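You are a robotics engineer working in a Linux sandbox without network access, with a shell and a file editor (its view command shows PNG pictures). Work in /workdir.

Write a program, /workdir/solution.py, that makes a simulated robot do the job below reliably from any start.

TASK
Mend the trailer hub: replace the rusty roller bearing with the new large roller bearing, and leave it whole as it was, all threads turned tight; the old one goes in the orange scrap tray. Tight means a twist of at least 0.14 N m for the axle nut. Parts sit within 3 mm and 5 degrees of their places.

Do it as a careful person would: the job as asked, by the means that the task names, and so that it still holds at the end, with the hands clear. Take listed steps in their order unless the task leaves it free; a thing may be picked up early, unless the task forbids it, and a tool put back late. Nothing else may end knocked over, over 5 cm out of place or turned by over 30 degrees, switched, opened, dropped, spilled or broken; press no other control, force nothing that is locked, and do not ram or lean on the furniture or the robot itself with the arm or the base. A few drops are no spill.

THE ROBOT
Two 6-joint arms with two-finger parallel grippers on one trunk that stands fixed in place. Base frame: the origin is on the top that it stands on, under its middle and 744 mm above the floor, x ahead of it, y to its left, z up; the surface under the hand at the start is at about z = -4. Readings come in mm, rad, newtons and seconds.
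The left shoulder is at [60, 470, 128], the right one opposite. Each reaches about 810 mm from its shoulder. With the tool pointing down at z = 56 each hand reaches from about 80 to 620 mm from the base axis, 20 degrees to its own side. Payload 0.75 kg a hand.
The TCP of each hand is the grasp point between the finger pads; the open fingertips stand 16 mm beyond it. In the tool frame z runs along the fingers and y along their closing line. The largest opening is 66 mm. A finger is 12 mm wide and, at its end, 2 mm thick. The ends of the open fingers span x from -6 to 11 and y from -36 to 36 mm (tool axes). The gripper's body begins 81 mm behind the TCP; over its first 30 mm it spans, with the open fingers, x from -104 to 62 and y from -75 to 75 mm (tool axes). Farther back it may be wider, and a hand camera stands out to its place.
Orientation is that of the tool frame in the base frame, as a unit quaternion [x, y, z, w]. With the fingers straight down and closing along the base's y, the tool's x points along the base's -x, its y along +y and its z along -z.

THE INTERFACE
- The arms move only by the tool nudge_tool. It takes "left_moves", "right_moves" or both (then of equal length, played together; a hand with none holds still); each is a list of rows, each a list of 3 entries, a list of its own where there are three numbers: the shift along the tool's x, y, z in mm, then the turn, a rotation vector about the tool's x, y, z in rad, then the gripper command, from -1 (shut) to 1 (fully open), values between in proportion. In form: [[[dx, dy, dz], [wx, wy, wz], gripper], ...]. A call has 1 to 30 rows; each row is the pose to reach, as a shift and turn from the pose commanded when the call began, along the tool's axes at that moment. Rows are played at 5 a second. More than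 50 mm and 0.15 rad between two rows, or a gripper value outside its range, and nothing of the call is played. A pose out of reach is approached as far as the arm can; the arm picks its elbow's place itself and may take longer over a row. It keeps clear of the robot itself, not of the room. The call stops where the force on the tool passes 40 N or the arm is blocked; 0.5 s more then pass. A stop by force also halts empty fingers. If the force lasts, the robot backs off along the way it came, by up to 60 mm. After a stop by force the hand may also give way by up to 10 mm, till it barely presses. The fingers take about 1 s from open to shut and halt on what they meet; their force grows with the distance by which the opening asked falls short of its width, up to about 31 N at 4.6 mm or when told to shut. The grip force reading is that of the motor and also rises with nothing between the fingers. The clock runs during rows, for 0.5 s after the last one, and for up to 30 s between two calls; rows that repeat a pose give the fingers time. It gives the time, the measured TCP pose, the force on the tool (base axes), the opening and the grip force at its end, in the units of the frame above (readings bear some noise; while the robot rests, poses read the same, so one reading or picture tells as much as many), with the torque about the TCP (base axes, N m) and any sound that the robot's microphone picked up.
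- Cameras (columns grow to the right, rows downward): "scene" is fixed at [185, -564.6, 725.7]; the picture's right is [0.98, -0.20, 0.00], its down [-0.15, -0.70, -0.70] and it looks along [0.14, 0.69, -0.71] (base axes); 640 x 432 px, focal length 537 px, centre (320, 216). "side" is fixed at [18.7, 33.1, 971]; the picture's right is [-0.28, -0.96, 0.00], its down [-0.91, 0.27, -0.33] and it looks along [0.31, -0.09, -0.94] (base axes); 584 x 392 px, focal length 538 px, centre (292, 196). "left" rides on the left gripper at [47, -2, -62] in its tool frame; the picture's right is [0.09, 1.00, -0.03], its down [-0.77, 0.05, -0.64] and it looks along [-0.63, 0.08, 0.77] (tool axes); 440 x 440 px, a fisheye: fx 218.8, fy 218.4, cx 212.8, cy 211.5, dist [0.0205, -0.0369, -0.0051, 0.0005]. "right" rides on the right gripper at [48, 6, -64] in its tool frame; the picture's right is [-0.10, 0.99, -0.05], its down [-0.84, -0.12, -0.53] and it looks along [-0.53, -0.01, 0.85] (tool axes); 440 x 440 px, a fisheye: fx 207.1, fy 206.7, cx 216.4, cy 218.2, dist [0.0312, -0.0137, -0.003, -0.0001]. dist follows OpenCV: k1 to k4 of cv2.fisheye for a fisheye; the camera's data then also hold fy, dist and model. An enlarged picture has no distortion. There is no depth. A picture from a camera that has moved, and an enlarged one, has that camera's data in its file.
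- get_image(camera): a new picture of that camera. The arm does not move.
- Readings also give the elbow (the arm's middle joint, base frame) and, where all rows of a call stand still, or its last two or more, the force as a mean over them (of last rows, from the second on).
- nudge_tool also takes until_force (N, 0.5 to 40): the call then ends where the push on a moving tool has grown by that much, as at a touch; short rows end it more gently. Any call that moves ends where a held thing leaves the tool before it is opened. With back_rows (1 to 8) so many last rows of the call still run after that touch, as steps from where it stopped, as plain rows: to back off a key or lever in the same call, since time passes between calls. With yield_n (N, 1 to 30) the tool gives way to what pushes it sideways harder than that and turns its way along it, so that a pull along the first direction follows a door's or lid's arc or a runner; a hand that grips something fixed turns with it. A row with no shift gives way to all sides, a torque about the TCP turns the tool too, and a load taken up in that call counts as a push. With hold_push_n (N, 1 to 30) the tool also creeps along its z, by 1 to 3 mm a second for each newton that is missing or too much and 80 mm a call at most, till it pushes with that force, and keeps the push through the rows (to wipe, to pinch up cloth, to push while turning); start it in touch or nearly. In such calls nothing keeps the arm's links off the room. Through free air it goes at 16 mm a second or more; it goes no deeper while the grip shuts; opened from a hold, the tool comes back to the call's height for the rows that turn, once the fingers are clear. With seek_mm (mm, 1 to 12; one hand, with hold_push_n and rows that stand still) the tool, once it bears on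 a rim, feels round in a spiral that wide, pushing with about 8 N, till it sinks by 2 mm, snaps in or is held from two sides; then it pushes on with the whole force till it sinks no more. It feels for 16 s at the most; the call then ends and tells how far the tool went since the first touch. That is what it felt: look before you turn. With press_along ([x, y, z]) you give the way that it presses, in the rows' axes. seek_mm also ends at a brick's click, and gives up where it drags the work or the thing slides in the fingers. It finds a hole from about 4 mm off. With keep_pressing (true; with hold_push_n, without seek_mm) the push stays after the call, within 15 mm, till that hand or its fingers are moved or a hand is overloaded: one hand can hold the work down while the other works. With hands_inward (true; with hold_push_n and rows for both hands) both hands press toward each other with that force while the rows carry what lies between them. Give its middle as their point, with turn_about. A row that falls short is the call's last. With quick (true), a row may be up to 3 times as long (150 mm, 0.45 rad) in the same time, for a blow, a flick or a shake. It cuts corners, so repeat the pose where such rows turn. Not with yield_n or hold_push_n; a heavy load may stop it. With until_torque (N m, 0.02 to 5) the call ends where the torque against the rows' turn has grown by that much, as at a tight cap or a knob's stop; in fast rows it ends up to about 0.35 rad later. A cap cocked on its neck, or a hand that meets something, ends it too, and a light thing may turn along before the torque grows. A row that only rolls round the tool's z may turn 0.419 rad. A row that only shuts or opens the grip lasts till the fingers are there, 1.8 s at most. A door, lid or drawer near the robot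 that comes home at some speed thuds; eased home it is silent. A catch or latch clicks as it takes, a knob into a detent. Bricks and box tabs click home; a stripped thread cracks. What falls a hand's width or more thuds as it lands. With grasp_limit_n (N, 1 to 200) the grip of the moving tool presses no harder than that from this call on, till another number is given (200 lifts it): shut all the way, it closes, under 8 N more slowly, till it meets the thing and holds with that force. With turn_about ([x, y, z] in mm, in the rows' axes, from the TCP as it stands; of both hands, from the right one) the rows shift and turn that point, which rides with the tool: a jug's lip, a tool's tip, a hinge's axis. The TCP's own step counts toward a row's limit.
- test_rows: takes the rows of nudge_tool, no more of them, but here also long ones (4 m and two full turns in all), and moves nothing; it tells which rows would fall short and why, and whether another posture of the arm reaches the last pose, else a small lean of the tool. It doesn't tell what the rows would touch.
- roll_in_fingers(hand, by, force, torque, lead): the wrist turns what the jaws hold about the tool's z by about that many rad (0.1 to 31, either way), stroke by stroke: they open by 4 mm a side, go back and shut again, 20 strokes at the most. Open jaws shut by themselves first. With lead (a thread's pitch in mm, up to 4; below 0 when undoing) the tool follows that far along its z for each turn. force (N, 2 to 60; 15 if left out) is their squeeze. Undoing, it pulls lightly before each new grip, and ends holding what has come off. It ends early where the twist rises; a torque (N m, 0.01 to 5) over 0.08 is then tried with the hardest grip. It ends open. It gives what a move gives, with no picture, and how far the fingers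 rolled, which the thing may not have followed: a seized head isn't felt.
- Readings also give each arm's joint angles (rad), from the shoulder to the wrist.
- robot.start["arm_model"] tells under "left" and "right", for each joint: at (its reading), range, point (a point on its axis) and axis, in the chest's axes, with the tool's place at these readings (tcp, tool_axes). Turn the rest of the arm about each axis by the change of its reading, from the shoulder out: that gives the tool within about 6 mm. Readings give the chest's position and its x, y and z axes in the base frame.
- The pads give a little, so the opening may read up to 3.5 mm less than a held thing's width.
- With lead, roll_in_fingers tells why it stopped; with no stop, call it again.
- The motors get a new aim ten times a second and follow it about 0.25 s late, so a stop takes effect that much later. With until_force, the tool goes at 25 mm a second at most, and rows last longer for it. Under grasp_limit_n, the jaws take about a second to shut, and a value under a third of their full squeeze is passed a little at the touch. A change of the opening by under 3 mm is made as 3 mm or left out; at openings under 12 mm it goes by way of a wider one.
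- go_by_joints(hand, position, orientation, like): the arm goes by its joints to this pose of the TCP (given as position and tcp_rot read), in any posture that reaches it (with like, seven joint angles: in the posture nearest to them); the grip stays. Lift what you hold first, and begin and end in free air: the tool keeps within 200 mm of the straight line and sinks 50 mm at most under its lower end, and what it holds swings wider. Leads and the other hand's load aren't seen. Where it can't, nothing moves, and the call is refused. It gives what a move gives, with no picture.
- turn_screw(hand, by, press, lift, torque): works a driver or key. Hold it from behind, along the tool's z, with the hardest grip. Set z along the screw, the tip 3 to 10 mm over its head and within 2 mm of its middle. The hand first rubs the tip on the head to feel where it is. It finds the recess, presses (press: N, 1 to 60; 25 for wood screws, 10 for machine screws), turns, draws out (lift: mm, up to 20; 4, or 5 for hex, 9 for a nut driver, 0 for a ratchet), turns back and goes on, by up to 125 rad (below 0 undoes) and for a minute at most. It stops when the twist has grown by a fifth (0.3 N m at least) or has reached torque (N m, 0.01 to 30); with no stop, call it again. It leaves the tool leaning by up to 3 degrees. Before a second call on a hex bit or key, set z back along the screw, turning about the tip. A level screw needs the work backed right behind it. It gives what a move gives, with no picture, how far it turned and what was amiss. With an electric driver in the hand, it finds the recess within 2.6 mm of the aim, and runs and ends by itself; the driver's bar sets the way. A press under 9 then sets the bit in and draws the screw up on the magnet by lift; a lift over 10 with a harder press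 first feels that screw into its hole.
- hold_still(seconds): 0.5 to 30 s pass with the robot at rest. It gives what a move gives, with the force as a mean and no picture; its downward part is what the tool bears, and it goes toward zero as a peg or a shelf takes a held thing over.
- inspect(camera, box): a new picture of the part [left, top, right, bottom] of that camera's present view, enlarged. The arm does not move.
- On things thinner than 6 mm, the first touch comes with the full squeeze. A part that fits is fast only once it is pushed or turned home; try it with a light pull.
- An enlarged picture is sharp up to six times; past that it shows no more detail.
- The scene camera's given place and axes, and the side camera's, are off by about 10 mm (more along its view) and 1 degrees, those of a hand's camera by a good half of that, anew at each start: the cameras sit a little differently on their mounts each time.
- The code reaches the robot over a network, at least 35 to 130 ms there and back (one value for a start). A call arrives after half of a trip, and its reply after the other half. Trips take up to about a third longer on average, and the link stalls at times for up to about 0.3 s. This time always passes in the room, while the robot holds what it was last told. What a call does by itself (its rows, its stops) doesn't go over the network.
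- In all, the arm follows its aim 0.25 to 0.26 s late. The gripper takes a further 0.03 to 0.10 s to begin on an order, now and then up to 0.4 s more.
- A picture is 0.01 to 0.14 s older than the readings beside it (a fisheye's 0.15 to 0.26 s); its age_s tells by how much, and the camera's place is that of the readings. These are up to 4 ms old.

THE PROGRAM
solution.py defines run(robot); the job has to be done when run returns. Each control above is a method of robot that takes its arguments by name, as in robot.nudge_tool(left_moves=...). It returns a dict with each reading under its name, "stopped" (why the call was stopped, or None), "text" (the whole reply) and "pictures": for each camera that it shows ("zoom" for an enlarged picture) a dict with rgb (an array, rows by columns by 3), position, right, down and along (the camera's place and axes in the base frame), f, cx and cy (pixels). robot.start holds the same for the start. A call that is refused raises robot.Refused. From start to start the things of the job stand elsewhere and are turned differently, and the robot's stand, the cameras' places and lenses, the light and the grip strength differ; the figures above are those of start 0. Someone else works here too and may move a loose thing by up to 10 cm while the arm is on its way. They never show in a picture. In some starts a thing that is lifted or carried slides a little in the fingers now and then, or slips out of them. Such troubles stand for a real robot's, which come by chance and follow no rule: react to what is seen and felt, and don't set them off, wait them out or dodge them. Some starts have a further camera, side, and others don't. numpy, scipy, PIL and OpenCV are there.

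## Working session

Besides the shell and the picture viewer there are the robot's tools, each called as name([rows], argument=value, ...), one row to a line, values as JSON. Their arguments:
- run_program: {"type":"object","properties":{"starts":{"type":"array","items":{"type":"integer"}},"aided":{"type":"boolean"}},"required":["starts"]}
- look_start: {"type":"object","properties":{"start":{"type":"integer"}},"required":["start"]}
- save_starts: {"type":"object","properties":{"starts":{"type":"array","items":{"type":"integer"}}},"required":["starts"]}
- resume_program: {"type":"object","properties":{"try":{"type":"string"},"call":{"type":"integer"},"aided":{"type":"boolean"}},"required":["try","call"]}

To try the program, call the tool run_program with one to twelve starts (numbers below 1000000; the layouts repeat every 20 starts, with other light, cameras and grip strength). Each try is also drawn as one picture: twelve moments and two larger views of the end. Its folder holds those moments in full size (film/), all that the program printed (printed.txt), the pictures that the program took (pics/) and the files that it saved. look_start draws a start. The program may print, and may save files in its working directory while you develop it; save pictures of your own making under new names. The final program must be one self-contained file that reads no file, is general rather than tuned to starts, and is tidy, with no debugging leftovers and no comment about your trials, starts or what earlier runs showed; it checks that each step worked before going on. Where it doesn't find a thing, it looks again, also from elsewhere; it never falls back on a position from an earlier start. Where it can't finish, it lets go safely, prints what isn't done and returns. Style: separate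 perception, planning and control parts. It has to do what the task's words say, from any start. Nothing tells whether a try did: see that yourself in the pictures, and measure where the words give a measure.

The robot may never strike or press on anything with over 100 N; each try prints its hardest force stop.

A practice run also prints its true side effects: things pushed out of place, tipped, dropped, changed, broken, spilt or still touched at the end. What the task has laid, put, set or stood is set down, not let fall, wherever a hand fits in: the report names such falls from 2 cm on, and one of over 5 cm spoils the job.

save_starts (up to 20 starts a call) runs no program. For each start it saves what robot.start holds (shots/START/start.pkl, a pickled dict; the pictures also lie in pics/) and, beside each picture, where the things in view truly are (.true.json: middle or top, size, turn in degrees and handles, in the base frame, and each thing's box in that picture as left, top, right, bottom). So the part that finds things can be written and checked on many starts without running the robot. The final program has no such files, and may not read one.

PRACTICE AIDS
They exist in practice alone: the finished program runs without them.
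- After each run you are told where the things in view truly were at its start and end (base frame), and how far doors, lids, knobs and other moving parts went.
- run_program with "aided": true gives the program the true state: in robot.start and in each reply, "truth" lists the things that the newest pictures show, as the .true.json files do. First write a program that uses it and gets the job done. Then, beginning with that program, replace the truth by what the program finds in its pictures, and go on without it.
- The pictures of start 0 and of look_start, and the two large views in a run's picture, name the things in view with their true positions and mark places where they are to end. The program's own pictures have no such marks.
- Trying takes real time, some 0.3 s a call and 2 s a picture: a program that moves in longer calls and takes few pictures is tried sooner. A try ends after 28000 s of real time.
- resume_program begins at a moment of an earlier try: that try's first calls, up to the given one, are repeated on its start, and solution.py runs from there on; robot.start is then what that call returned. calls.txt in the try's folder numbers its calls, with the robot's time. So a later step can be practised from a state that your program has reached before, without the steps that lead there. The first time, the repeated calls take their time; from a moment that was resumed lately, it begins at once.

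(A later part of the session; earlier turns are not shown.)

```bash
cd /workdir && cat src/10_geometry.py src/20_views.py
```

```text
"""Replace the rusty bearing of a trailer hub with two arms and their hand cameras.

The arms first calibrate themselves on the room. Then the dust cap, the axle nut and the
hub (with the small bearing and the washer riding on it) come off and are set aside, the
rusty bearing goes to the scrap tray, and everything goes back on over the new bearing.
Lengths are in mm, angles in rad, forces in N and torques in N m.
"""

import functools
import itertools
from dataclasses import dataclass, field

import cv2
import numpy as np
from scipy.spatial import KDTree
from scipy.spatial.transform import Rotation

# =============================================================================
# Geometry and kinematics
# =============================================================================

UP = np.array([0.0, 0.0, 1.0])
HANDS = ("left", "right")
SIDE = {"left": 1.0, "right": -1.0}
FULL_OPENING = 66.0
FINGERTIP = 16.4  # how far the fingertips stand beyond the TCP
PAD_MIDDLE = 3.4  # where the fingertips' middle lies along the tool's x
PAD = np.array([PAD_MIDDLE, 0.0, FINGERTIP])


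class Failure(Exception):
    """Something did not go as it should."""


def unit(v):
    v = np.asarray(v, float)
    return v / (np.linalg.norm(v, axis=-1, keepdims=True) + 1e-12)


def turn(rotation_vector):
    return Rotation.from_rotvec(rotation_vector).as_matrix()


def turn_of(matrix):
    return Rotation.from_matrix(matrix).as_rotvec()


def turn_onto(a, b):
    """The shortest rotation that takes direction a to direction b."""
    normal = np.cross(a, b)
    return turn(unit(normal) * np.arctan2(np.linalg.norm(normal), np.dot(a, b)))


def angle_between(a, b):
    return float(np.arctan2(np.linalg.norm(np.cross(a, b)), np.dot(a, b)))


def wrapped(angle, period=2 * np.pi):
    return (angle + period / 2) % period - period / 2


@dataclass
class Pose:
    p: np.ndarray
    R: np.ndarray = field(default_factory=lambda: np.eye(3))

    def __post_init__(self):
        self.p = np.array(self.p, float)

    def __matmul__(self, other):
        return Pose(self.p + self.R @ other.p, self.R @ other.R)

    def inverse(self):
        return Pose(-self.R.T @ self.p, self.R.T)

    def apply(self, points):
        return np.asarray(points, float) @ self.R.T + self.p

    def shifted(self, by):
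        return Pose(self.p + by, self.R)

    def at_height(self, z):
        return Pose([self.p[0], self.p[1], z], self.R)

    def turned(self, rotation_vector, about):
        R = turn(rotation_vector)
        return Pose(about + R @ (self.p - about), R @ self.R)

    @property
    def axis(self):
        return self.R[:, 2]

    @property
    def heading(self):
        """Its turn about the vertical, taken from the y axis (a tool's closing line)."""
        return np.arctan2(-self.R[0, 1], self.R[1, 1])

    @property
    def tilt(self):
        return angle_between(self.axis, UP)


def tool_axes(heading, lean=0.0, sway=0.0):
    """Fingers down, the camera facing `heading`; `lean` swings the fingertips that way."""
    return turn(heading * UP) @ turn([sway, 0, 0]) @ turn([0, -lean, 0]) @ np.diag([-1.0, 1.0, -1.0])


def tool_at(point, heading, lean=0.0):
    """The tool's pose with the middle of its fingertips at the point."""
    R = tool_axes(heading, lean)
    return Pose(point - R @ PAD, R)


def finger_wedges(opening):
    """Each finger as a wedge: the points p of the tool's frame with normals @ p < reaches."""
    for side in (-1, 1):
        normals = np.array([[0, -side, 0], [0, 0, 1], [0, side, 0.36], [1, 0, 0.28], [-1, 0, 0.22]])
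        yield normals, normals @ (PAD + [0, side * opening / 2, 0]) + [0, 0, 2, 5.2, 5.2]


def ring(radius, z, angles=np.linspace(0, 2 * np.pi, 24, endpoint=False)):
    angles = np.asarray(angles, float)
    return np.column_stack([radius * np.cos(angles), radius * np.sin(angles), np.full(len(angles), z)])


def lattice(reach, step):
    """Shifts that fill a box with these half sizes."""
    lines = [np.arange(-np.ceil(r / step), np.ceil(r / step) + 1) * step for r in reach]
    return np.stack(np.meshgrid(*lines), -1).reshape(-1, 3)


def level_distance(a, b):
    return np.linalg.norm(np.asarray(a)[..., :2] - np.asarray(b)[..., :2], axis=-1)


def nearest_rotation(matrix):
    u, _, vt = np.linalg.svd(matrix)
    return u @ vt


class Chain:
    """The six turning joints of one arm, as the robot's own model gives them."""

    def __init__(self, model, chest):
        self.joints = [j for j, (low, high) in enumerate(model["range"]) if high > low]
        self.reference = np.array(model["at"])[self.joints]
        self.limits = np.array(model["range"])[self.joints]
        self.points = np.array(model["point"])[self.joints] + chest
        self.axes = unit(np.array(model["axis"])[self.joints])
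        self.tool = Pose(np.array(model["tcp"]) + chest,
                         nearest_rotation(np.array(model["tool_axes"]).T))
        self.shoulder = self.points[1]

    def forward(self, q):
        """The tool's pose and the Jacobian at these joint angles."""
        link, points, axes = Pose(np.zeros(3)), [], []
        turns = turn(self.axes * (q - self.reference)[:, None])
        for point, axis, R in zip(self.points, self.axes, turns):
            points.append(link.apply(point))
            axes.append(link.R @ axis)
            link = link @ Pose(point - R @ point, R)
        tool = link @ self.tool
        return tool, np.vstack([np.cross(axes, tool.p - np.array(points)).T, np.array(axes).T])

    def solve(self, goal, q):
        """Joint angles near q that give the pose, or None if it is out of reach."""
        q = np.array(q, float)
        for _ in range(40):
            tool, jacobian = self.forward(q)
            miss = np.r_[goal.p - tool.p, turn_of(goal.R @ tool.R.T)]
            if np.abs(miss[:3]).max() < 1e-3 and np.abs(miss[3:]).max() < 1e-5:
                return q
            step = np.linalg.lstsq(jacobian, miss, rcond=None)[0]
            q += step * min(1.0, 0.4 / np.abs(step).max())
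        return None


def gauss_newton(residual, x, rounds, step=1e-3):
    """Minimise the squares of residual(x); gives x and its covariance."""
    x = np.array(x, float)
    for _ in range(rounds):
        r = residual(x)
        jacobian = np.array([(residual(x + step * e) - r) / step for e in np.eye(len(x))]).T
        covariance = np.linalg.inv(jacobian.T @ jacobian + 1e-9 * np.eye(len(x)))
        x -= covariance @ jacobian.T @ r
    return x, covariance


# =============================================================================
# Perception: cameras and self-calibration
# =============================================================================


class View:
    """One picture with its lens and its pose in the base frame."""

    def __init__(self, picture):
        self.rgb = np.ascontiguousarray(picture["rgb"], dtype=np.uint8)
        self.size = np.array(self.rgb.shape[1::-1])
        axes = np.column_stack([picture["right"], picture["down"], picture["along"]])
        self.pose = Pose(picture["position"], nearest_rotation(axes))
        self.focal = np.array([picture["f"], picture.get("fy", picture["f"])], float)
        self.centre = np.array([picture["cx"], picture["cy"]]) - 0.5
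        self.dist = picture.get("dist") if picture.get("model") == "fisheye" else None
        self.gains = np.ones(3)  # what makes grey things look grey
        self.tool = None         # for a hand's camera: the pose of that hand ...
        self.opening = None      # ... and the opening of its fingers

    def _bend(self, angle):
        return 1 + sum(k * angle ** (2 * i + 2) for i, k in enumerate(self.dist))

    def project(self, points):
        v = (np.asarray(points, float) - self.pose.p) @ self.pose.R
        if self.dist is None:
            return v[..., :2] / np.maximum(v[..., 2:], 1e-3) * self.focal + self.centre
        off = np.linalg.norm(v[..., :2], axis=-1, keepdims=True) + 1e-12
        angle = np.minimum(np.arctan2(off, v[..., 2:]), 1.35)
        return v[..., :2] / off * angle * self._bend(angle) * self.focal + self.centre

    def own_rays(self, pixels):
        """Directions of the pixels in the camera's own axes."""
        m = (np.asarray(pixels, float) - self.centre) / self.focal
        if self.dist is None:
            return unit(np.concatenate([m, np.ones_like(m[..., :1])], -1))
        bent = angle = np.linalg.norm(m, axis=-1, keepdims=True) + 1e-12
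        for _ in range(8):
            angle = np.minimum(bent / self._bend(angle), 1.35)
        return np.concatenate([m / bent * np.sin(angle), np.cos(angle)], -1)

    def rays(self, pixels):
        return self.own_rays(pixels) @ self.pose.R.T

    def on_level(self, pixels, z):
        """Where the pixels' rays meet the level plane at height z."""
        rays = self.rays(pixels)
        return self.pose.p + rays * (z - self.pose.p[2]) / np.minimum(rays[..., 2:], -1e-3)

    def pixels_per_mm(self, point):
        return self.focal[0] / np.linalg.norm(point - self.pose.p)

    def shows(self, points, margin=3):
        """Which points lie in the picture."""
        pixels = self.project(points)
        inside = np.all((pixels >= margin) & (pixels < self.size - margin), axis=-1)
        ahead = unit(np.asarray(points, float) - self.pose.p) @ self.pose.axis > 0.3
        if self.dist is not None:
            inside &= np.linalg.norm(pixels - self.centre, axis=-1) < 0.96 * self.focal[0] - margin
        return inside & ahead

    def box_around(self, points, pose):
        """The box that holds the points as seen from a pose; None if enlarging it gains nothing."""
        pixels = self.project((self.pose @ pose.inverse()).apply(points))
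        low = np.clip(np.floor(pixels.min(0)), 0, self.size - 24)
        high = np.clip(np.ceil(pixels.max(0)), low + 24, self.size)
        return [int(v) for v in np.r_[low, high]] if max(high - low) < 1.35 * self.focal[0] else None


def sample(image, pixels):
    """Bilinear samples of an image at pixels of any shape (..., 2)."""
    flat = np.asarray(pixels, np.float32).reshape(-1, 2)
    rows = len(flat) // 1024 + 1
    grid = np.zeros((rows * 1024, 2), np.float32)
    grid[:len(flat)] = np.clip(flat, -1, 4000)
    values = cv2.remap(image, grid.reshape(rows, 1024, 2), None, cv2.INTER_LINEAR,
                       borderMode=cv2.BORDER_REPLICATE)
    return values.reshape((-1,) + image.shape[2:])[:len(flat)].reshape(
        np.shape(pixels)[:-1] + image.shape[2:])


def white_balance(views):
    """The colour gains under which the nearly grey pixels of these pictures are grey."""
    pixels = np.vstack([view.rgb[::4, ::4].reshape(-1, 3) for view in views]).astype(float)
    tints = np.log(pixels[(pixels.min(1) > 70) & (pixels.max(1) < 245)])
    tints -= tints.mean(1, keepdims=True)
    cast = np.zeros(3)
    for _ in range(4):
        cast = np.vstack([cast, tints[np.linalg.norm(tints - cast, axis=1) < 0.1]]).mean(0)
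    return np.exp(-cast)


# Hue and its tolerance in degrees, and the saturation from which on the hue counts.
PAINTS = {"red": (-4, 16, 0.25), "orange": (25, 12, 0.35), "brass": (54, 18, 0.18),
          "rust": (20, 16, 0.2), "mat": (162, 45, 0.1)}


@functools.lru_cache(maxsize=8)
def paint_map(view, paint):
    """For each pixel, how well it has the paint (0 to 1)."""
    colours = cv2.GaussianBlur((view.rgb * view.gains / 255).astype(np.float32), (0, 0), 1.0)
    hue, saturation, value = cv2.split(cv2.cvtColor(colours, cv2.COLOR_RGB2HSV))
    wanted, tolerance, least = PAINTS[paint]
    return (np.exp(-(wrapped(hue - wanted, 360) / tolerance) ** 4)
            * np.clip((saturation - least) / 0.08, 0, 1) * np.clip(value / 0.06 - 1, 0, 1))


def find_features(view):
    """SIFT features of a fisheye picture, found in an angle-true projection of it."""
    size, focal = 760, 330.0

    def directions(pixels):
        m = (pixels - size / 2) / focal
        off = np.linalg.norm(m, axis=-1, keepdims=True) + 1e-9
        angle = 2 * np.arctan(off / 2)
        return np.concatenate([m / off * np.sin(angle), np.cos(angle)], -1)

    far = view.pose.apply(1000 * directions(np.dstack(np.meshgrid(*[np.arange(size)] * 2))))
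    grey = cv2.remap(cv2.cvtColor(view.rgb, cv2.COLOR_RGB2GRAY),
                     view.project(far).astype(np.float32), None, cv2.INTER_CUBIC)
    usable = view.shows(far, 6) & ~behind_fingers(view, far, 8.0)
    sift = cv2.SIFT_create(nfeatures=1200, contrastThreshold=0.012)
    points, descriptors = sift.detectAndCompute(grey, usable.astype(np.uint8))
    if descriptors is None:
        return np.zeros((0, 3)), np.zeros((0, 128), np.float32)
    descriptors = np.sqrt(descriptors / descriptors.sum(1, keepdims=True))
    return directions(np.array([p.pt for p in points]) - 0.25), descriptors


def match_features(a, b):
    """Index pairs of descriptors that are each other's clear best match."""
    if min(len(a), len(b)) < 3:
        return np.zeros(0, int), np.zeros(0, int)
    distance = np.maximum(2 - 2 * a @ b.T, 0)
    best, rows = distance.argmin(1), np.arange(len(a))
    clear = distance[rows, best] < 0.55 * np.partition(distance, 1, axis=1)[:, 1]
    clear &= distance.argmin(0)[best] == rows
    return rows[clear], best[clear]


def behind_fingers(view, points, margin):
    """Which points a hand camera's own fingers may hide."""
    hidden = np.zeros(np.shape(points)[:-1], bool)
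    if view.tool is None:
        return hidden
    to_tool = view.tool.inverse()
    eye = to_tool.apply(view.pose.p)
    ray = to_tool.apply(points) - eye
    for normals, reaches in finger_wedges(view.opening):
        rates = ray @ normals.T + 1e-9
        crossings = (reaches + margin - normals @ eye) / rates
        hidden |= np.where(rates < 0, crossings, 0).max(-1) < np.where(rates > 0, crossings, 1).min(-1)
    return hidden


@dataclass
class Shot:
    """A hand camera's picture with the arm's readings, for the calibration."""
    hand: str
    view: View
    chain: Chain
    q: np.ndarray


class Calibration:
    """Finds the joints' zero errors and the cameras' true mounts from features of the room.

    Per hand the unknowns are six joint offsets, the camera's shift and turn on the
    tool, and a shift of the whole arm, each in units of its likely size.
    """

    SIZES = np.r_[0.006, 0.01, 0.01, 0.06, 0.06, 0.06, [5.0] * 3, [0.006] * 3, [8.0] * 3]

    def __init__(self, mounts):
        self.given_mounts = mounts
        self.x = np.zeros(2 * len(self.SIZES))
        self.shots, self.features = [], []
        self.pairs, self.rays = np.zeros((0, 2), int), np.zeros((0, 2, 3))
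        self.covariance = np.eye(len(self.x))

    def add(self, shot):
        rays, descriptors = find_features(shot.view)
        for k, (other_rays, other_descriptors) in enumerate(self.features):
            if np.linalg.norm(shot.view.pose.p - self.shots[k].view.pose.p) < 25:
                continue
            mine, theirs = match_features(descriptors, other_descriptors)
            if len(mine) >= 12:
                self.pairs = np.vstack([self.pairs, np.tile([len(self.shots), k], (len(mine), 1))])
                self.rays = np.vstack([self.rays, np.stack([rays[mine], other_rays[theirs]], 1)])
        self.shots.append(shot)
        self.features.append((rays, descriptors))

    def result(self, hand, x=None):
        """Joint offsets, camera mount and shift of one arm."""
        own = (self.x if x is None else x).reshape(2, -1)[HANDS.index(hand)] * self.SIZES
        given = self.given_mounts[hand]
        return own[:6], Pose(given.p + own[6:9], turn(own[9:12]) @ given.R), own[12:]

    def _sight_lines(self, x):
        results = {hand: self.result(hand, x) for hand in HANDS}
        cameras = []
        for shot in self.shots:
            offsets, mount, shift = results[shot.hand]
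            cameras.append(shot.chain.forward(shot.q + offsets)[0].shifted(shift) @ mount)
        places = np.array([c.p for c in cameras])[self.pairs]
        axes = np.array([c.R for c in cameras])[self.pairs]
        return places, np.einsum("nkij,nkj->nki", axes, self.rays)

    def _misses(self, x):
        """By what angle each pair of matched sight lines misses meeting."""
        places, rays = self._sight_lines(x)
        base = unit(places[:, 1] - places[:, 0])
        a, b = np.cross(base, rays[:, 0]), np.cross(base, rays[:, 1])
        return np.sum(a * rays[:, 1], 1) / np.sqrt(np.sum(a * a + b * b, 1) + 1e-3)

    def solve(self):
        for spread in (0.05, 0.03, 0.02, 0.01, 0.006, 0.003, 0.002, 0.0015, 0.0015, 0.0015):
            weight = 1 / (1 + (self._misses(self.x) / spread) ** 2) / spread
            self.x, self.covariance = gauss_newton(
                lambda x: np.r_[weight * self._misses(x), x], self.x, 1)

    def room_points(self):
        """The matched features' places, where the two sight lines cross well."""
        places, rays = self._sight_lines(self.x)
        normal = np.cross(rays[:, 0], rays[:, 1])
        sine = np.linalg.norm(normal, axis=1)
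        depth = np.sum(np.cross(places[:, 1] - places[:, 0], rays[:, 1]) * normal, 1) / (sine ** 2 + 1e-9)
        good = (np.abs(self._misses(self.x)) < 0.002) & (sine > 0.15) & (depth > 80)
        return (places[:, 0] + rays[:, 0] * depth[:, None])[good]
```

```bash
cd /workdir && cat src/30_shapes.py; cat last.sh br.sh ed.py; ls tools runs | tail -40
```

```text
# =============================================================================
# Perception: fitting the outlines of turned parts to pictures
# =============================================================================


class Shape:
    """A turned part. Its outline lists (radius, height, marks) once round the section.

    The mark "o" tells that this corner shows as a circle. Of the face from it to the next
    corner, "|" tells that it shows against the background, "*" that it has the part's paint.
    """

    GRID = 8      # cells per mm of the section's raster
    PERIOD = 0.0  # the turn after which it looks the same again; zero if it is round

    def __init__(self, paint, outline):
        self.paint, self.outline = paint, outline
        self.corners = np.array([corner[:2] for corner in outline], float)
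        self.radius, self.height = self.corners.max(0)
        section = np.zeros((int(self.height * self.GRID) + 8, int(self.radius * self.GRID) + 4), np.uint8)
        cv2.fillPoly(section, [np.round(self.corners * self.GRID + [0, 4]).astype(np.int32)], 1)
        self.section = cv2.erode(section, np.ones((5, 5), np.uint8)) > 0
        rings, painted = [], []
        for a, b, (_, _, marks) in zip(self.corners, np.roll(self.corners, -1, 0), outline):
            count = int(np.linalg.norm(b - a) / 5) + 1
            for r, z in a + (np.arange(count)[:, None] + 0.5) / count * (b - a):
                rings.append(ring(r, z))
                painted.append("*" in marks)
        self.skin, self.painted = np.vstack(rings), np.repeat(painted, len(rings[0]))

    def contains(self, points):
        rows, columns = self.section.shape
        row = np.clip(np.round(points[..., 2] * self.GRID) + 4, 0, rows - 1)
        column = np.minimum(np.round(np.hypot(points[..., 0], points[..., 1]) * self.GRID), columns - 1)
        return self.section[row.astype(int), column.astype(int)]

    def edges(self, eye):
        """Points on the edges that may show from the eye, and the edges' directions."""
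        points, directions = [np.zeros((0, 3))], [np.zeros((0, 3))]
        for k, (r, z, marks) in enumerate(self.outline):
            if "o" in marks:
                angles = np.linspace(0, 2 * np.pi, 60, endpoint=False)
                points.append(ring(r, z, angles))
                directions.append(ring(1, 0, angles + np.pi / 2))
            if "|" in marks:
                r2, z2 = self.corners[(k + 1) % len(self.corners)]
                grazing = (r + (r2 - r) * (eye[2] - z) / (z2 - z)) / max(np.hypot(*eye[:2]), 1e-6)
                for side in (-1, 1) if abs(grazing) < 0.95 else ():
                    angle = np.arctan2(eye[1], eye[0]) + side * np.arccos(grazing)
                    a, b = ring(r, z, [angle]), ring(r2, z2, [angle])
                    points.append(a + np.linspace(0.15, 0.85, 6)[:, None] * (b - a))
                    directions.append(np.repeat(unit(b - a), 6, axis=0))
        return np.vstack(points), np.vstack(directions)


class NutShape(Shape):
    """A turned part with six flats; a corner lies on its x axis."""

    PERIOD = np.pi / 3

    def __init__(self, paint, outline):
        super().__init__(paint, outline)
        self.skin[:, :2] /= np.maximum(self._beyond_flats(self.skin), 1)[:, None]

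    def _beyond_flats(self, points):
        normals = ring(1, 0, np.radians([30, 90, 150]))
        return np.abs(points @ normals.T).max(-1) / (self.radius * np.cos(np.pi / 6))

    def contains(self, points):
        return super().contains(points) & (self._beyond_flats(points) < 0.97)

    def edges(self, eye):
        low, high = (ring(self.radius, z, np.arange(6) * self.PERIOD) for z in (0.5, self.height - 0.5))
        a, b = np.vstack([low, high, low]), np.vstack([np.roll(low, 1, 0), np.roll(high, 1, 0), high])
        points, directions = super().edges(eye)
        return (np.vstack([points] + [a + part * (b - a) for part in np.linspace(0.15, 0.85, 7)]),
                np.vstack([directions] + [unit(b - a)] * 7))


class HubShape(Shape):
    """A turned part with four wheel studs, one of them on its x axis."""

    PERIOD = np.pi / 2
    STUD_CIRCLE, STUD_RADIUS, STUD_TOP = 40.9, 3.6, 35.0

    def __init__(self, paint, outline):
        super().__init__(paint, outline)
        middles = ring(self.STUD_CIRCLE, 0, np.arange(4) * self.PERIOD)
        self.stud_tops = np.vstack([ring(self.STUD_RADIUS, self.STUD_TOP) + middle for middle in middles])
        self.skin = np.vstack([self.skin, self.stud_tops])
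        self.painted = np.zeros(len(self.skin), bool)

    def edges(self, eye):
        points, directions = super().edges(eye)
        return np.vstack([points, self.stud_tops]), np.vstack([directions] + [np.cross(UP, ring(1, 0))] * 4)


@dataclass
class Body:
    """A shape at a pose (that of the middle of its foot) and at the size of this start."""
    shape: Shape
    pose: Pose
    scale: float

    def place(self, points):
        return self.pose.apply(np.asarray(points, float) * self.scale)

    def own(self, points):
        return self.pose.inverse().apply(points) / self.scale

    def at(self, pose):
        return Body(self.shape, pose, self.scale)

    def shifted(self, by):
        return self.at(self.pose.shifted(by))

    def turned(self, rotation_vector, about=None):
        return self.at(self.pose.turned(rotation_vector, self.middle if about is None else about))

    @property
    def middle(self):
        return self.place(UP * self.shape.height / 2)

    @property
    def radius(self):
        return self.shape.radius * self.scale

    @property
    def skin(self):
        return self.place(self.shape.skin)

    def hull(self, margin):
        """Points all round it, about so far off."""
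        outward = self.skin[::2] - self.middle
        return self.middle + outward + margin * unit(outward)

    def heights(self):
        """The z of its lowest and of its highest point."""
        r, z = self.shape.corners.T * self.scale
        along, across = self.pose.p[2] + z * self.pose.axis[2], r * np.sin(self.pose.tilt)
        return (along - across).min(), (along + across).max()


def in_sight(view, points, bodies):
    """Which points are in the picture and hidden by none of the bodies or fingers."""
    seen = view.shows(points) & ~behind_fingers(view, points, 1.5)
    steps = np.r_[np.arange(0.5, 8, 0.5), np.arange(8, 150, 2.0)]
    to_eye = view.pose.p - points
    distance = np.linalg.norm(to_eye, axis=1)
    way = points[:, None] + unit(to_eye)[:, None] * np.minimum(steps, distance[:, None])[..., None]
    for body in bodies:
        seen &= ~body.shape.contains(body.own(way)).any(1)
    return seen


def visible_edges(view, body, others):
    """The body's edge points that the view shows (own axes), and their normals in the picture."""
    points, directions = body.shape.edges(body.own(view.pose.p))
    seen = in_sight(view, body.place(points), [body, *others])
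    points, directions = points[seen], directions[seen]
    along = unit(view.project(body.place(points + 0.1 * directions)) - view.project(body.place(points)))
    return points, along[:, ::-1] * [1, -1]


def slopes(view, blur):
    """The picture's colour gradients: three channels across, then three down."""
    image = cv2.GaussianBlur(16 * np.sqrt(view.rgb.astype(np.float32) + 8), (0, 0), blur)
    gain = blur / 3.2
    return [cv2.Sobel(image, cv2.CV_32F, *order, scale=gain) for order in ((1, 0), (0, 1))]


def edge_strength(gradients, pixels, normals):
    """How strongly the picture changes across the edges, less what it does along them."""
    gx, gy = (sample(g, pixels) for g in gradients)
    nx, ny = normals[..., :1].astype(np.float32), normals[..., 1:].astype(np.float32)
    across = np.linalg.norm(gx * nx + gy * ny, axis=-1)
    along = np.linalg.norm(gx * ny - gy * nx, axis=-1)
    return across, np.maximum(across - 2 * along, 0)


def nearest_edges(gradients, pixels, normals, span):
    """The offset along each normal to the likeliest edge, and how sure that edge is (0 to 1)."""
    offsets = np.arange(-np.ceil(span) - 1, np.ceil(span) + 2)
    across, clean = edge_strength(gradients, pixels[:, None] + offsets[:, None] * normals[:, None],
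                                  normals[:, None])
    before, here, after = across[:, :-2], across[:, 1:-1], across[:, 2:]
    sureness = ((here >= before) & (here > after)) * clean[:, 1:-1] ** 2 / (clean[:, 1:-1] ** 2 + 50)
    fine = offsets[1:-1] + np.clip(0.5 * (before - after) / np.minimum(before - 2 * here + after, -1e-6), -1, 1)
    pick = np.arange(len(pixels)), (sureness * np.exp(-(fine / span) ** 2)).argmax(1)
    return fine[pick], sureness[pick]


def fit_bodies(views, build, doubt, others=()):
    """Find the x for which the edges of the bodies build(x) lie on those of the pictures.

    `doubt` tells how far each entry of x may lie from zero. Gives the bodies, and the
    share of their edge points that the pictures bear out.
    """
    x, doubt = np.zeros(len(doubt)), np.array(doubt, float)
    for reach in (2.5, 1.8, 1.2, 0.8, 0.5, 0.5):
        bodies, found, support = build(x), [], []
        for view, (k, body) in itertools.product(views, enumerate(bodies)):
            points, normals = visible_edges(view, body, [*bodies[:k], *bodies[k + 1:], *others])
            if len(points):
                pixels = view.project(body.place(points))
                span = max(2.0, reach * view.pixels_per_mm(body.middle))
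                offsets, sureness = nearest_edges(slopes(view, 1.2), pixels, normals, span)
                weights = np.sqrt(sureness / (1 + (2 * offsets / span) ** 2)) / (1.5 * span)
                found.append((view, k, points, normals, pixels + offsets[:, None] * normals, weights))
                support += list(sureness)

        def residual(y):
            moved = build(y)
            return np.concatenate([y / doubt] + [
                weights * np.sum((view.project(moved[k].place(points)) - goal) * normals, 1)
                for view, k, points, normals, goal, weights in found])

        x = gauss_newton(residual, x, 2)[0]
    return build(x), sum(support) / max(len(support), 40)


def fit_pose(views, body, doubt, others=(), axes=np.eye(3)):
    """Fit a body's pose. `doubt` gives mm along and degrees about the axes."""
    bodies, support = fit_bodies(
        views, lambda x: [body.turned(axes @ np.radians(x[3:])).shifted(axes @ x[:3])], doubt, others)
    return bodies[0], support


def edge_scores(view, body, shifts, blur, others):
    """For trial shifts of the body: how well its edges show (0 to 1)."""
    points, normals = visible_edges(view, body, others)
    gradients = slopes(view, max(1, round(blur * view.pixels_per_mm(body.middle))))
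    scores = []
    for some in np.array_split(shifts, len(shifts) // 1500 + 1):
        clean = edge_strength(gradients, view.project(body.place(points) + some[:, None]), normals)[1]
        scores.append((clean / (clean + 15)).sum(1) / max(len(points), 40))
    return np.concatenate(scores)


def paint_scores(view, body, shifts, others):
    """For trial shifts of the body: how much of its paint shows on it, and how much around it."""
    if body.shape.paint is None:
        return np.ones(len(shifts)), np.ones(len(shifts))
    painted = body.skin[body.shape.painted]
    painted = painted[in_sight(view, painted, [body, *others])]
    outward = ring(1, 0) @ turn_onto(UP, unit(view.pose.p - body.middle)).T
    around = body.middle + outward * (((body.skin - body.middle) @ outward.T).max(0) + 4)[:, None]
    paint = paint_map(view, body.shape.paint)
    return [sample(paint, view.project(points + shifts[:, None])).sum(1) / max(len(points), 8)
            for points in (painted, around)]


def best_trials(views, bodies, shifts, blur, others, count=1):
    """Try each of the bodies at each of the shifts; gives the best ones that lie apart."""
    scores = np.zeros((len(bodies), len(shifts)))
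    for view, (k, body) in itertools.product(views, enumerate(bodies)):
        on, around = paint_scores(view, body, shifts, others)
        scores[k] += edge_scores(view, body, shifts, blur, others) + 0.4 * (on - around)
    best = []
    while len(best) < count and np.isfinite(scores.max()):
        k, j = np.unravel_index(scores.argmax(), scores.shape)
        best.append(bodies[k].shifted(shifts[j]))
        scores[:, np.linalg.norm(shifts - shifts[j], axis=1) < 6 * blur] = -np.inf
    return best


@dataclass
class Sighting:
    body: Body
    support: float  # the share of its edges that show
    paint: float    # the share of its painted faces that have the paint

    @property
    def sure(self):
        return self.support > 0.42 and self.paint > 0.25

    @property
    def worth(self):
        return self.support + min(self.paint, 0.4)


def locate(views, bodies, shifts, step, doubt, others=(), axes=np.eye(3)):
    """Search for a part among trial poses and shifts that lie `step` apart, then fit it.

    The first of the bodies is the likeliest; another pose has to be clearly better.
    """
    sightings = []
    spin = min(bodies[0].shape.PERIOD / 2, np.radians(3 * doubt[5]))
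    for body in [bodies[0], *best_trials(views, bodies, shifts, step / 2, others, 3)]:
        spins = [body.turned(body.pose.axis * angle) for angle in lattice([0, 0, spin], 0.08)[:, 2]]
        body = best_trials(views, spins, lattice([1, 1, 0], 1) * step / 3, 0.7, others)[0]
        body, support = fit_pose(views, body, doubt, others, axes)
        paint = np.mean([paint_scores(view, body, np.zeros((1, 3)), others)[0] for view in views])
        sightings.append(Sighting(body, support, paint))
    return max(sightings, key=lambda sighting: sighting.worth + 0.03 * (sighting is sightings[0]))


R=${1:-$(ls -d runs/* | tail -1)}; echo $R; grep -v '^$' $R/printed.txt | sed "s/'name': //; s/'centre'/c/; s/'size'/s/; s/'foot_top_z'/z/; s/\.0\b//g"
bash last.sh $1 | grep -v '^  \[.*w=[0-9.]* $' | grep -v '^     trim [0-9] ' | cut -c1-190
def sub(p,*pairs):
    p='/workdir/src/'+p;s=open(p).read()
    for a,b in zip(pairs[::2],pairs[1::2]):
        if isinstance(a,tuple):
            i=s.index(a[0]);j=s.index(a[1],i+1) if a[1] else len(s);s=s[:i]+b+s[j:]
        else:
            assert s.count(a)==1,(s.count(a),a);s=s.replace(a,b)
    open(p,'w').write(s)
036_start1
037_start1
038_start0
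038_start1
038_start3
038_start8
039_start0
039_start8
040_start8
041_start8
042_start8
043_start8
044_start8
045_start8
046_start8

tools:
act.py
cal0.py
capz.py
col.py
dims.py
env.py
fing.py
fits.py
hub0.py
kin.py
kin0.py
lead0.py
ls_truth.py
map.py
mont.py
plot.py
section.py
sfm.py
sfm0.py
sfm1.py
sfm2.py
show.py
vis.py
```

```bash
cd /workdir && bash last.sh runs/046_start8 | awk '/CHECKPOINT 396/,0' | cut -c1-170 | tail -120
```

```text
  [434] 732 r nu1 tip=[294.2 -76.4 124.7] ax=[0.1 0. ] y=2.62 F=[5 7 1] Tz=-0.01 w=47.9 
  [435] 733 r nu2 tip=[295.  -77.3 125.3] ax=[0.2 0. ] y=2.62 F=[4 6 1] Tz=-0.03 w=21.8 
  [436] 740 r nu30 tip=[294.4 -77.3 124.1] ax=[0.  0.1] y=-1.31 F=[4 7 1] Tz=0.04 w=21.8 
  [437] 743 r nu11 tip=[294.7 -77.  123.8] ax=[0.3 0.2] y=-2.62 F=[6 8 2] Tz=0.03 w=21.8 
  [438] 745 r nu2 tip=[295.2 -77.4 123.7] ax=[0.4 0.1] y=-2.61 F=[-1  0 -1] Tz=0.04 w=47.6 
  [439] 752 r nu30 tip=[294.5 -75.8 125. ] ax=[ 0.1 -0. ] y=1.32 F=[2 6 0] Tz=-0.01 w=47.6 
  [440] 754 r nu11 tip=[294.4 -76.9 124.6] ax=[0.1 0.1] y=2.62 F=[4 6 1] Tz=-0.02 w=47.6 
   TRUTH nut [293,-76] z[120,131] y149 t0
   SEE#40 axle nut c=[295.  -77.4] z=120.8 h=89 t=0.1 d=[ 0.9 -0.5 -0.1] sup=0.92 paint=0.95  0.6s
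  [443] 757 r nu1 tip=[294.2 -77.1 122.8] ax=[ 0.  -0.1] y=2.62 F=[-1 -2  1] Tz=0 w=47.6 
  [444] 759 r nu2 tip=[294.5 -77.4 122.4] ax=[-0.1 -0.2] y=2.62 F=[1 2 2] Tz=0.02 w=21.8 
  [445] 765 r nu30 tip=[294.6 -77.3 121.2] ax=[0.2 0. ] y=-1.31 F=[3 5 0] Tz=0.05 w=21.8 
  [446] 768 r nu11 tip=[294.6 -77.3 121. ] ax=[ 0.1 -0. ] y=-2.61 F=[3 4 0] Tz=0.09 w=21.8 
  [447] 770 r nu2 tip=[294.6 -77.3 121. ] ax=[ 0.1 -0. ] y=-2.61 F=[3 4 1] Tz=0.01 w=47.6 
  [448] 776 r nu30 tip=[294.  -77.2 122.5] ax=[0. 0.] y=1.32 F=[5 6 1] Tz=-0.02 w=47.6 
  [449] 779 r nu11 tip=[294.2 -77.2 122.9] ax=[ 0.1 -0. ] y=2.62 F=[3 6 1] Tz=-0.02 w=47.6 
   TRUTH nut [293,-76] z[118,129] y-150 t0
   SEE#41 axle nut c=[295.1 -77.4] z=119.1 h=150 t=0 d=[ 1.  -0.5 -0.1] sup=0.93 paint=0.95  0.5s
  [452] 782 r nu1 tip=[294.3 -76.8 122.1] ax=[0.1 0. ] y=2.62 F=[0 0 3] Tz=-0.03 w=47.6 
  [453] 783 r nu2 tip=[294.2 -77.5 121.2] ax=[ 0.  -0.1] y=2.63 F=[1 2 6] Tz=-0.02 w=21.8 
  [454] 790 r nu30 tip=[294.7 -77.2 120. ] ax=[0.1 0.1] y=-1.31 F=[5 8 0] Tz=0.04 w=21.8 
  [455] 792 r nu11 tip=[294.4 -77.4 119.7] ax=[-0.  -0.1] y=-2.61 F=[4 5 0] Tz=0.04 w=21.8 
  [456] 794 r nu2 tip=[293.9 -77.  120.1] ax=[ 0.  -0.1] y=-2.62 F=[4 6 0] Tz=0.02 w=47.6 
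  [457] 800 r nu30 tip=[294.4 -76.4 121.3] ax=[-0.1  0.1] y=1.32 F=[4 6 1] Tz=-0.03 w=47.6 
  [458] 803 r nu11 tip=[293.6 -76.5 121.6] ax=[-0. -0.] y=2.62 F=[3 6 1] Tz=-0.05 w=47.6 
   TRUTH nut [293,-76] z[117,128] y-91 t0
   SEE#42 axle nut c=[294.9 -77.4] z=117.6 h=-151 t=0.4 d=[ 0.8 -0.4  0.2] sup=0.92 paint=0.95  0.5s
  [461] 806 r nu1 tip=[293.9 -76.9 120.3] ax=[ 0. -0.] y=2.61 F=[4 7 2] Tz=0.01 w=47.6 
  [462] 807 r nu2 tip=[294.  -77.8 120. ] ax=[-0. -0.] y=2.61 F=[2 5 1] Tz=0.03 w=21.8 
  [463] 814 r nu30 tip=[295.2 -77.5 118.7] ax=[0.2 0.1] y=-1.31 F=[4 7 1] Tz=0.03 w=21.8 
  [464] 817 r nu11 tip=[294.6 -78.2 118.5] ax=[ 0.1 -0.1] y=-2.61 F=[4 5 1] Tz=0 w=21.8 
  [465] 818 r nu2 tip=[294.3 -77.8 118.3] ax=[ 0.1 -0. ] y=-2.61 F=[4 6 1] Tz=-0.01 w=47.9 
  [466] 825 r nu30 tip=[294.1 -76.9 120. ] ax=[0. 0.] y=1.32 F=[4 5 0] Tz=-0.01 w=47.9 
  [467] 827 r nu11 tip=[293.8 -77.6 120. ] ax=[ 0.  -0.1] y=2.63 F=[4 6 1] Tz=-0.02 w=47.9 
   TRUTH nut [293,-76] z[115,126] y-30 t0
   SEE#43 axle nut c=[294.8 -77.4] z=115.8 h=-90 t=0.2 d=[ 0.7 -0.4 -0.3] sup=0.92 paint=0.94  0.5s
  [470] 830 r nu3 tip=[294.2 -77.2 119.2] ax=[ 0.1 -0. ] y=2.63 F=[0 0 2] Tz=-0.01 w=47.9 
  [471] 832 r nu2 tip=[294.3 -77.4 118.7] ax=[ 0.  -0.1] y=2.62 F=[-1 -2  2] Tz=0.02 w=21.8 
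  [472] 838 r nu30 tip=[294.7 -77.3 117.7] ax=[ 0.1 -0.1] y=-1.31 F=[4 6 0] Tz=0.04 w=21.8 
  [473] 841 r nu11 tip=[294.5 -77.6 117.1] ax=[0.2 0.1] y=-2.61 F=[5 6 1] Tz=0.05 w=21.8 
  [474] 843 r nu2 tip=[294.2 -77.6 117.1] ax=[0.1 0.1] y=-2.61 F=[ 0 -2 -2] Tz=0.01 w=47.6 
  [475] 850 r nu30 tip=[294.6 -77.1 117.6] ax=[ 0.  -0.3] y=1.32 F=[3 6 1] Tz=-0.05 w=47.6 
  [476] 852 r nu11 tip=[294.1 -77.4 118.4] ax=[0.1 0.1] y=2.62 F=[ 1  2 -2] Tz=-0.02 w=47.6 
   TRUTH nut [293,-76] z[113,125] y30 t0
   SEE#44 axle nut c=[294.9 -77.3] z=114.2 h=-31 t=0.2 d=[ 0.8 -0.4 -0. ] sup=0.94 paint=0.94  0.5s
  [479] 855 r nu3 tip=[294.1 -77.3 117.4] ax=[ 0.1 -0. ] y=2.62 F=[0 2 2] Tz=0.02 w=47.6 
  [480] 857 r nu2 tip=[294.1 -77.3 117.2] ax=[ 0.1 -0.1] y=2.62 F=[-2 -3  2] Tz=0.05 w=21.8 
  [481] 863 r nu30 tip=[294.6 -77.5 115.9] ax=[0.1 0.1] y=-1.31 F=[5 6 1] Tz=0.03 w=21.8 
  [482] 866 r nu11 tip=[294.6 -77.4 115.6] ax=[0.1 0.2] y=-2.61 F=[5 6 1] Tz=0.01 w=21.8 
  [483] 868 r nu2 tip=[294.3 -77.5 115.5] ax=[0.1 0.1] y=-2.61 F=[-2 -2 -1] Tz=0 w=47.6 
  [484] 874 r nu30 tip=[294.1 -76.5 116.6] ax=[0.1 0. ] y=1.32 F=[ 2  4 -2] Tz=0.02 w=47.6 
  [485] 877 r nu11 tip=[294.2 -77.  116.5] ax=[0.1 0. ] y=2.62 F=[3 6 1] Tz=-0.02 w=47.6 
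   TRUTH nut [293,-76] z[112,123] y90 t0
   SEE#45 axle nut c=[294.8 -77.4] z=112.9 h=29 t=0.4 d=[ 0.7 -0.5  0.4] sup=0.95 paint=0.94  0.5s
  [488] 880 r nu1 tip=[294.9 -76.6 116.6] ax=[0.1 0.1] y=2.62 F=[-4 -5 -2] Tz=-0.01 w=47.6 
     trim 1 miss [ 0.7 -0.1  0.5]
  [490] 882 r nu2 tip=[294.7 -77.  116. ] ax=[-0. -0.] y=2.61 F=[-2 -6  2] Tz=-0.01 w=21.8 
  [491] 889 r nu30 tip=[294.4 -77.4 114.7] ax=[0. 0.] y=-1.31 F=[4 8 0] Tz=0.03 w=21.8 
  [492] 891 r nu11 tip=[294.4 -77.1 114.4] ax=[0.1 0.1] y=-2.61 F=[4 6 1] Tz=0.03 w=21.8 
  [493] 893 r nu2 tip=[294.  -77.1 114.5] ax=[0.1 0. ] y=-2.61 F=[-1 -2  0] Tz=0.03 w=47.6 
  [494] 900 r nu30 tip=[294.  -77.  115.4] ax=[ 0.  -0.2] y=1.32 F=[4 5 0] Tz=0 w=47.6 
  [495] 902 r nu11 tip=[294.2 -76.7 115.7] ax=[0.1 0.1] y=2.62 F=[3 6 0] Tz=-0.03 w=47.6 
   TRUTH nut [293,-76] z[110,122] y150 t0
   SEE#46 axle nut c=[295.  -77.4] z=111.5 h=89 t=0.5 d=[ 0.9 -0.5  0.2] sup=0.94 paint=0.92  0.6s
  [498] 905 r nu3 tip=[294.  -77.  114.6] ax=[0.1 0. ] y=2.61 F=[ 0 -1  2] Tz=-0.01 w=47.6 
  [499] 907 r nu2 tip=[294.4 -77.2 114.2] ax=[ 0.1 -0. ] y=2.61 F=[0 0 3] Tz=-0.01 w=21.8 
  [500] 909 r nu30 tip=[294.7 -77.4 113.9] ax=[ 0.  -0.1] y=1.87 F=[1 0 1] Tz=-0.04 w=21.8 {'stopped': 'the torque grew by the amount asked'}
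  [502] 912 r nu2 tip=[294.7 -77.3 113.9] ax=[ 0.2 -0.1] y=1.87 F=[ 0 -1 -2] Tz=0.35 w=21.8 
  [503] 913 r nu2 tip=[294.8 -77.3 113.9] ax=[ 0.2 -0.2] y=1.87 F=[ 1  1 -2] Tz=0.07 w=21.8 
  [504] 914 r nu2 tip=[294.8 -77.2 114.2] ax=[ 0.2 -0.1] y=1.88 F=[-1  0 -3] Tz=0.02 w=39.4 
  [505] 916 r nu5 tip=[295.7 -76.  146.8] ax=[0.9 1.1] y=1.88 F=[ 0  1 -3] Tz=-0.02 w=39.4 
  [506] 917 r nu2 tip=[295.6 -76.1 148.7] ax=[1.  1.2] y=1.88 F=[ 2  2 -1] Tz=-0.02 w=65.6 
  [507] 920 r nu9 tip=[ 308.8 -102.4  149.6] ax=[0.6 0.8] y=1.06 F=[ 2  2 -1] Tz=-0.01 w=65.6 
  [508] 920 r go0 tip=[ 308.9 -102.5  149.6] ax=[0.6 0.8] y=1.06 F=[ 0  0 -2] Tz=-0.03 w=65.6 
  [509] 921 r nu1 tip=[ 308.6 -104.6  140.4] ax=[-0.2 -0.3] y=1.05 F=[0 1 1] Tz=0.05 w=65.6 
   TRUTH nut [293,-76] z[110,121] y108 t0
  [512] 925 r nu10 tip=[ 279.1 -104.5  137.8] ax=[-0.4 -0.5] y=-0.00 F=[4 6 2] Tz=0.05 w=65.6 
  [515] 929 r nu10 tip=[264.9 -78.8 140.3] ax=[-0.1 -0.3] y=-1.05 F=[-1 -2  0] Tz=0.02 w=65.6 
   SEE#47 axle nut c=[294.1 -76.8] z=110.8 h=48 t=0.2 d=[ 0.   0.2 -0.6] sup=0.89 paint=0.88  1.6s
CHECKPOINT 517 put_on dust cap
  [518] 934 r nu8 tip=[ 314.6 -220.4  135.4] ax=[-0.2 -0.4] y=-0.20 F=[4 4 0] Tz=-0.02 w=65.6 
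  [519] 936 r nu5 tip=[ 316.3 -221.2   72.5] ax=[-0.2 -0. ] y=-0.19 F=[0 0 2] Tz=0 w=65.6 
   SEE#48 dust cap c=[ 315.5 -220.1] z=-0.9 h=-31 t=0.4 d=[-0.1  0.1  0.1] sup=0.86 paint=0.70  0.1s
  [522] 939 r nu3 tip=[ 315.6 -219.9   53.6] ax=[-0.2  0.1] y=-0.20 F=[1 0 3] Tz=0.05 w=65.6 
  [523] 939 r nu1 tip=[ 314.9 -219.9   42.3] ax=[-0.1 -0.2] y=-0.21 F=[1 1 2] Tz=0 w=65.6 
   SEE#49 dust cap c=[ 315.4 -220. ] z=-0.9 h=-31 t=0.4 d=[0.  0.1 0. ] sup=0.91 paint=0.67  0.1s
  [526] 942 r nu2 tip=[ 314.9 -219.9   41.9] ax=[-0.1 -0.2] y=-0.21 F=[1 0 3] Tz=-0.01 w=65.6 
  [527] 944 r nu8 tip=[ 315.  -219.8    9.7] ax=[-0.1 -0.2] y=-0.21 F=[0 1 3] Tz=0 w=65.6 
  [528] 945 r nu2 tip=[ 314.8 -220.     9.1] ax=[-0.2  0. ] y=-0.20 F=[ 2  1 11] Tz=0.02 w=47.6 
  [529] 947 r nu7 tip=[ 315.1 -220.5   31.9] ax=[-0.3  0.1] y=-0.20 F=[-1  1 -2] Tz=0.03 w=47.6 
  [530] 950 r nu8 tip=[ 315.3 -220.4  134.7] ax=[-0.4 -0.1] y=-0.21 F=[ 1  0 -3] Tz=0 w=47.6 
  [531] 952 r nu10 tip=[293.3 -77.8 148.9] ax=[0.1 0.4] y=-0.00 F=[-3 -6 -2] Tz=-0.03 w=47.6 
   TRUTH cap [291,-76] z[138,172] y-92 t1
   SEE#50 dust cap c=[293. -77.] z=138.7 h=-4 t=0.4 d=[-0.6  0.5 -0.2] sup=0.77 paint=0.71  0.1s
     grasp change [0.5 0.7 0.4] [-0.3 -0.1  0. ]
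  [534] 955 r nu3 tip=[293.3 -76.7 143.9] ax=[0.3 0.3] y=-0.00 F=[1 0 1] Tz=0.02 w=47.6 
     trim 3 miss [-0.2 -0.1 -1.9]
  [538] 959 r nu5 tip=[294.6 -77.4 127.4] ax=[0.2 0.2] y=0.00 F=[1 1 3] Tz=0 w=47.6 
  [539] 961 r nu5 tip=[294.3 -76.7 114.6] ax=[0.2 0.2] y=0.00 F=[1 1 3] Tz=-0.01 w=47.6 
     trim 3 miss [ 0.2 -0.4 -2.7]
  [543] 965 r nu4 tip=[294.7 -77.3 107.9] ax=[0.3 0.2] y=0.00 F=[-1  0  7] Tz=0.04 w=47.6 
  [544] 966 r nu2 tip=[294.5 -77.4 107.7] ax=[0.4 0.2] y=0.00 F=[ 3  5 10] Tz=0.01 w=47.6 
  [545] 967 r nu2 tip=[294.3 -77.6 106.9] ax=[0.4 0.3] y=0.00 F=[ 3  1 13] Tz=0.06 w=47.6 {'heard': 'snap'}
  [546] 968 r nu2 tip=[294.4 -77.6 106.9] ax=[0.6 0.6] y=0.00 F=[ 5  8 19] Tz=0.07 w=47.6 
  [547] 968 r nu2 tip=[294.4 -77.6 106.9] ax=[0.8 0.8] y=0.00 F=[ 7  9 23] Tz=0.04 w=47.6 
  [548] 970 r nu2 tip=[294.4 -77.6 107. ] ax=[0.8 0.8] y=0.00 F=[ 0 -2 -3] Tz=0.05 w=47.6 
  [549] 970 r nu2 tip=[294.4 -77.5 107. ] ax=[0.8 0.8] y=0.00 F=[-1 -3 -4] Tz=0.08 w=47.6 
  [550] 972 r nu2 tip=[294.4 -77.5 106.9] ax=[0.8 0.8] y=0.00 F=[1 0 6] Tz=0.08 w=47.6 
  [551] 973 r nu2 tip=[294.7 -77.5 106.8] ax=[0.8 0.8] y=0.00 F=[1 1 1] Tz=-0.04 w=64.6 
  [552] 975 r nu6 tip=[294.9 -76.9 143. ] ax=[0.9 1. ] y=0.00 F=[ 0  0 -3] Tz=0.02 w=64.6 
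  [553] 976 r nu2 tip=[295.  -77.2 143.6] ax=[1. 1.] y=0.00 F=[ 0 -1 -2] Tz=0.02 w=64.6 
  [554] 977 r nu1 tip=[294.5 -77.6 147.8] ax=[0.9 0.9] y=0.00 F=[ 0  1 -2] Tz=0.02 w=64.6 
  [555] 979 r nu10 tip=[ 309.1 -104.3  147.1] ax=[0.1 0.1] y=1.05 F=[2 6 0] Tz=-0.02 w=64.6 
   TRUTH cap [293,-76] z[96,130] y-92 t0
  [558] 983 r nu10 tip=[ 277.2 -104.5  146.8] ax=[ 0. -0.] y=0.00 F=[4 6 2] Tz=0 w=64.6 
  [561] 987 r nu10 tip=[261.9 -78.6 148.8] ax=[ 0.1 -0. ] y=-1.05 F=[-1 -5 -2] Tz=-0.02 w=64.6 
   SEE#51 dust cap c=[294.  -77.1] z=97.1 h=-5 t=0.9 d=[-0.1 -0.1  0.8] sup=0.84 paint=0.72  0.7s
DONE
CHECKPOINT 563 end
..........
```

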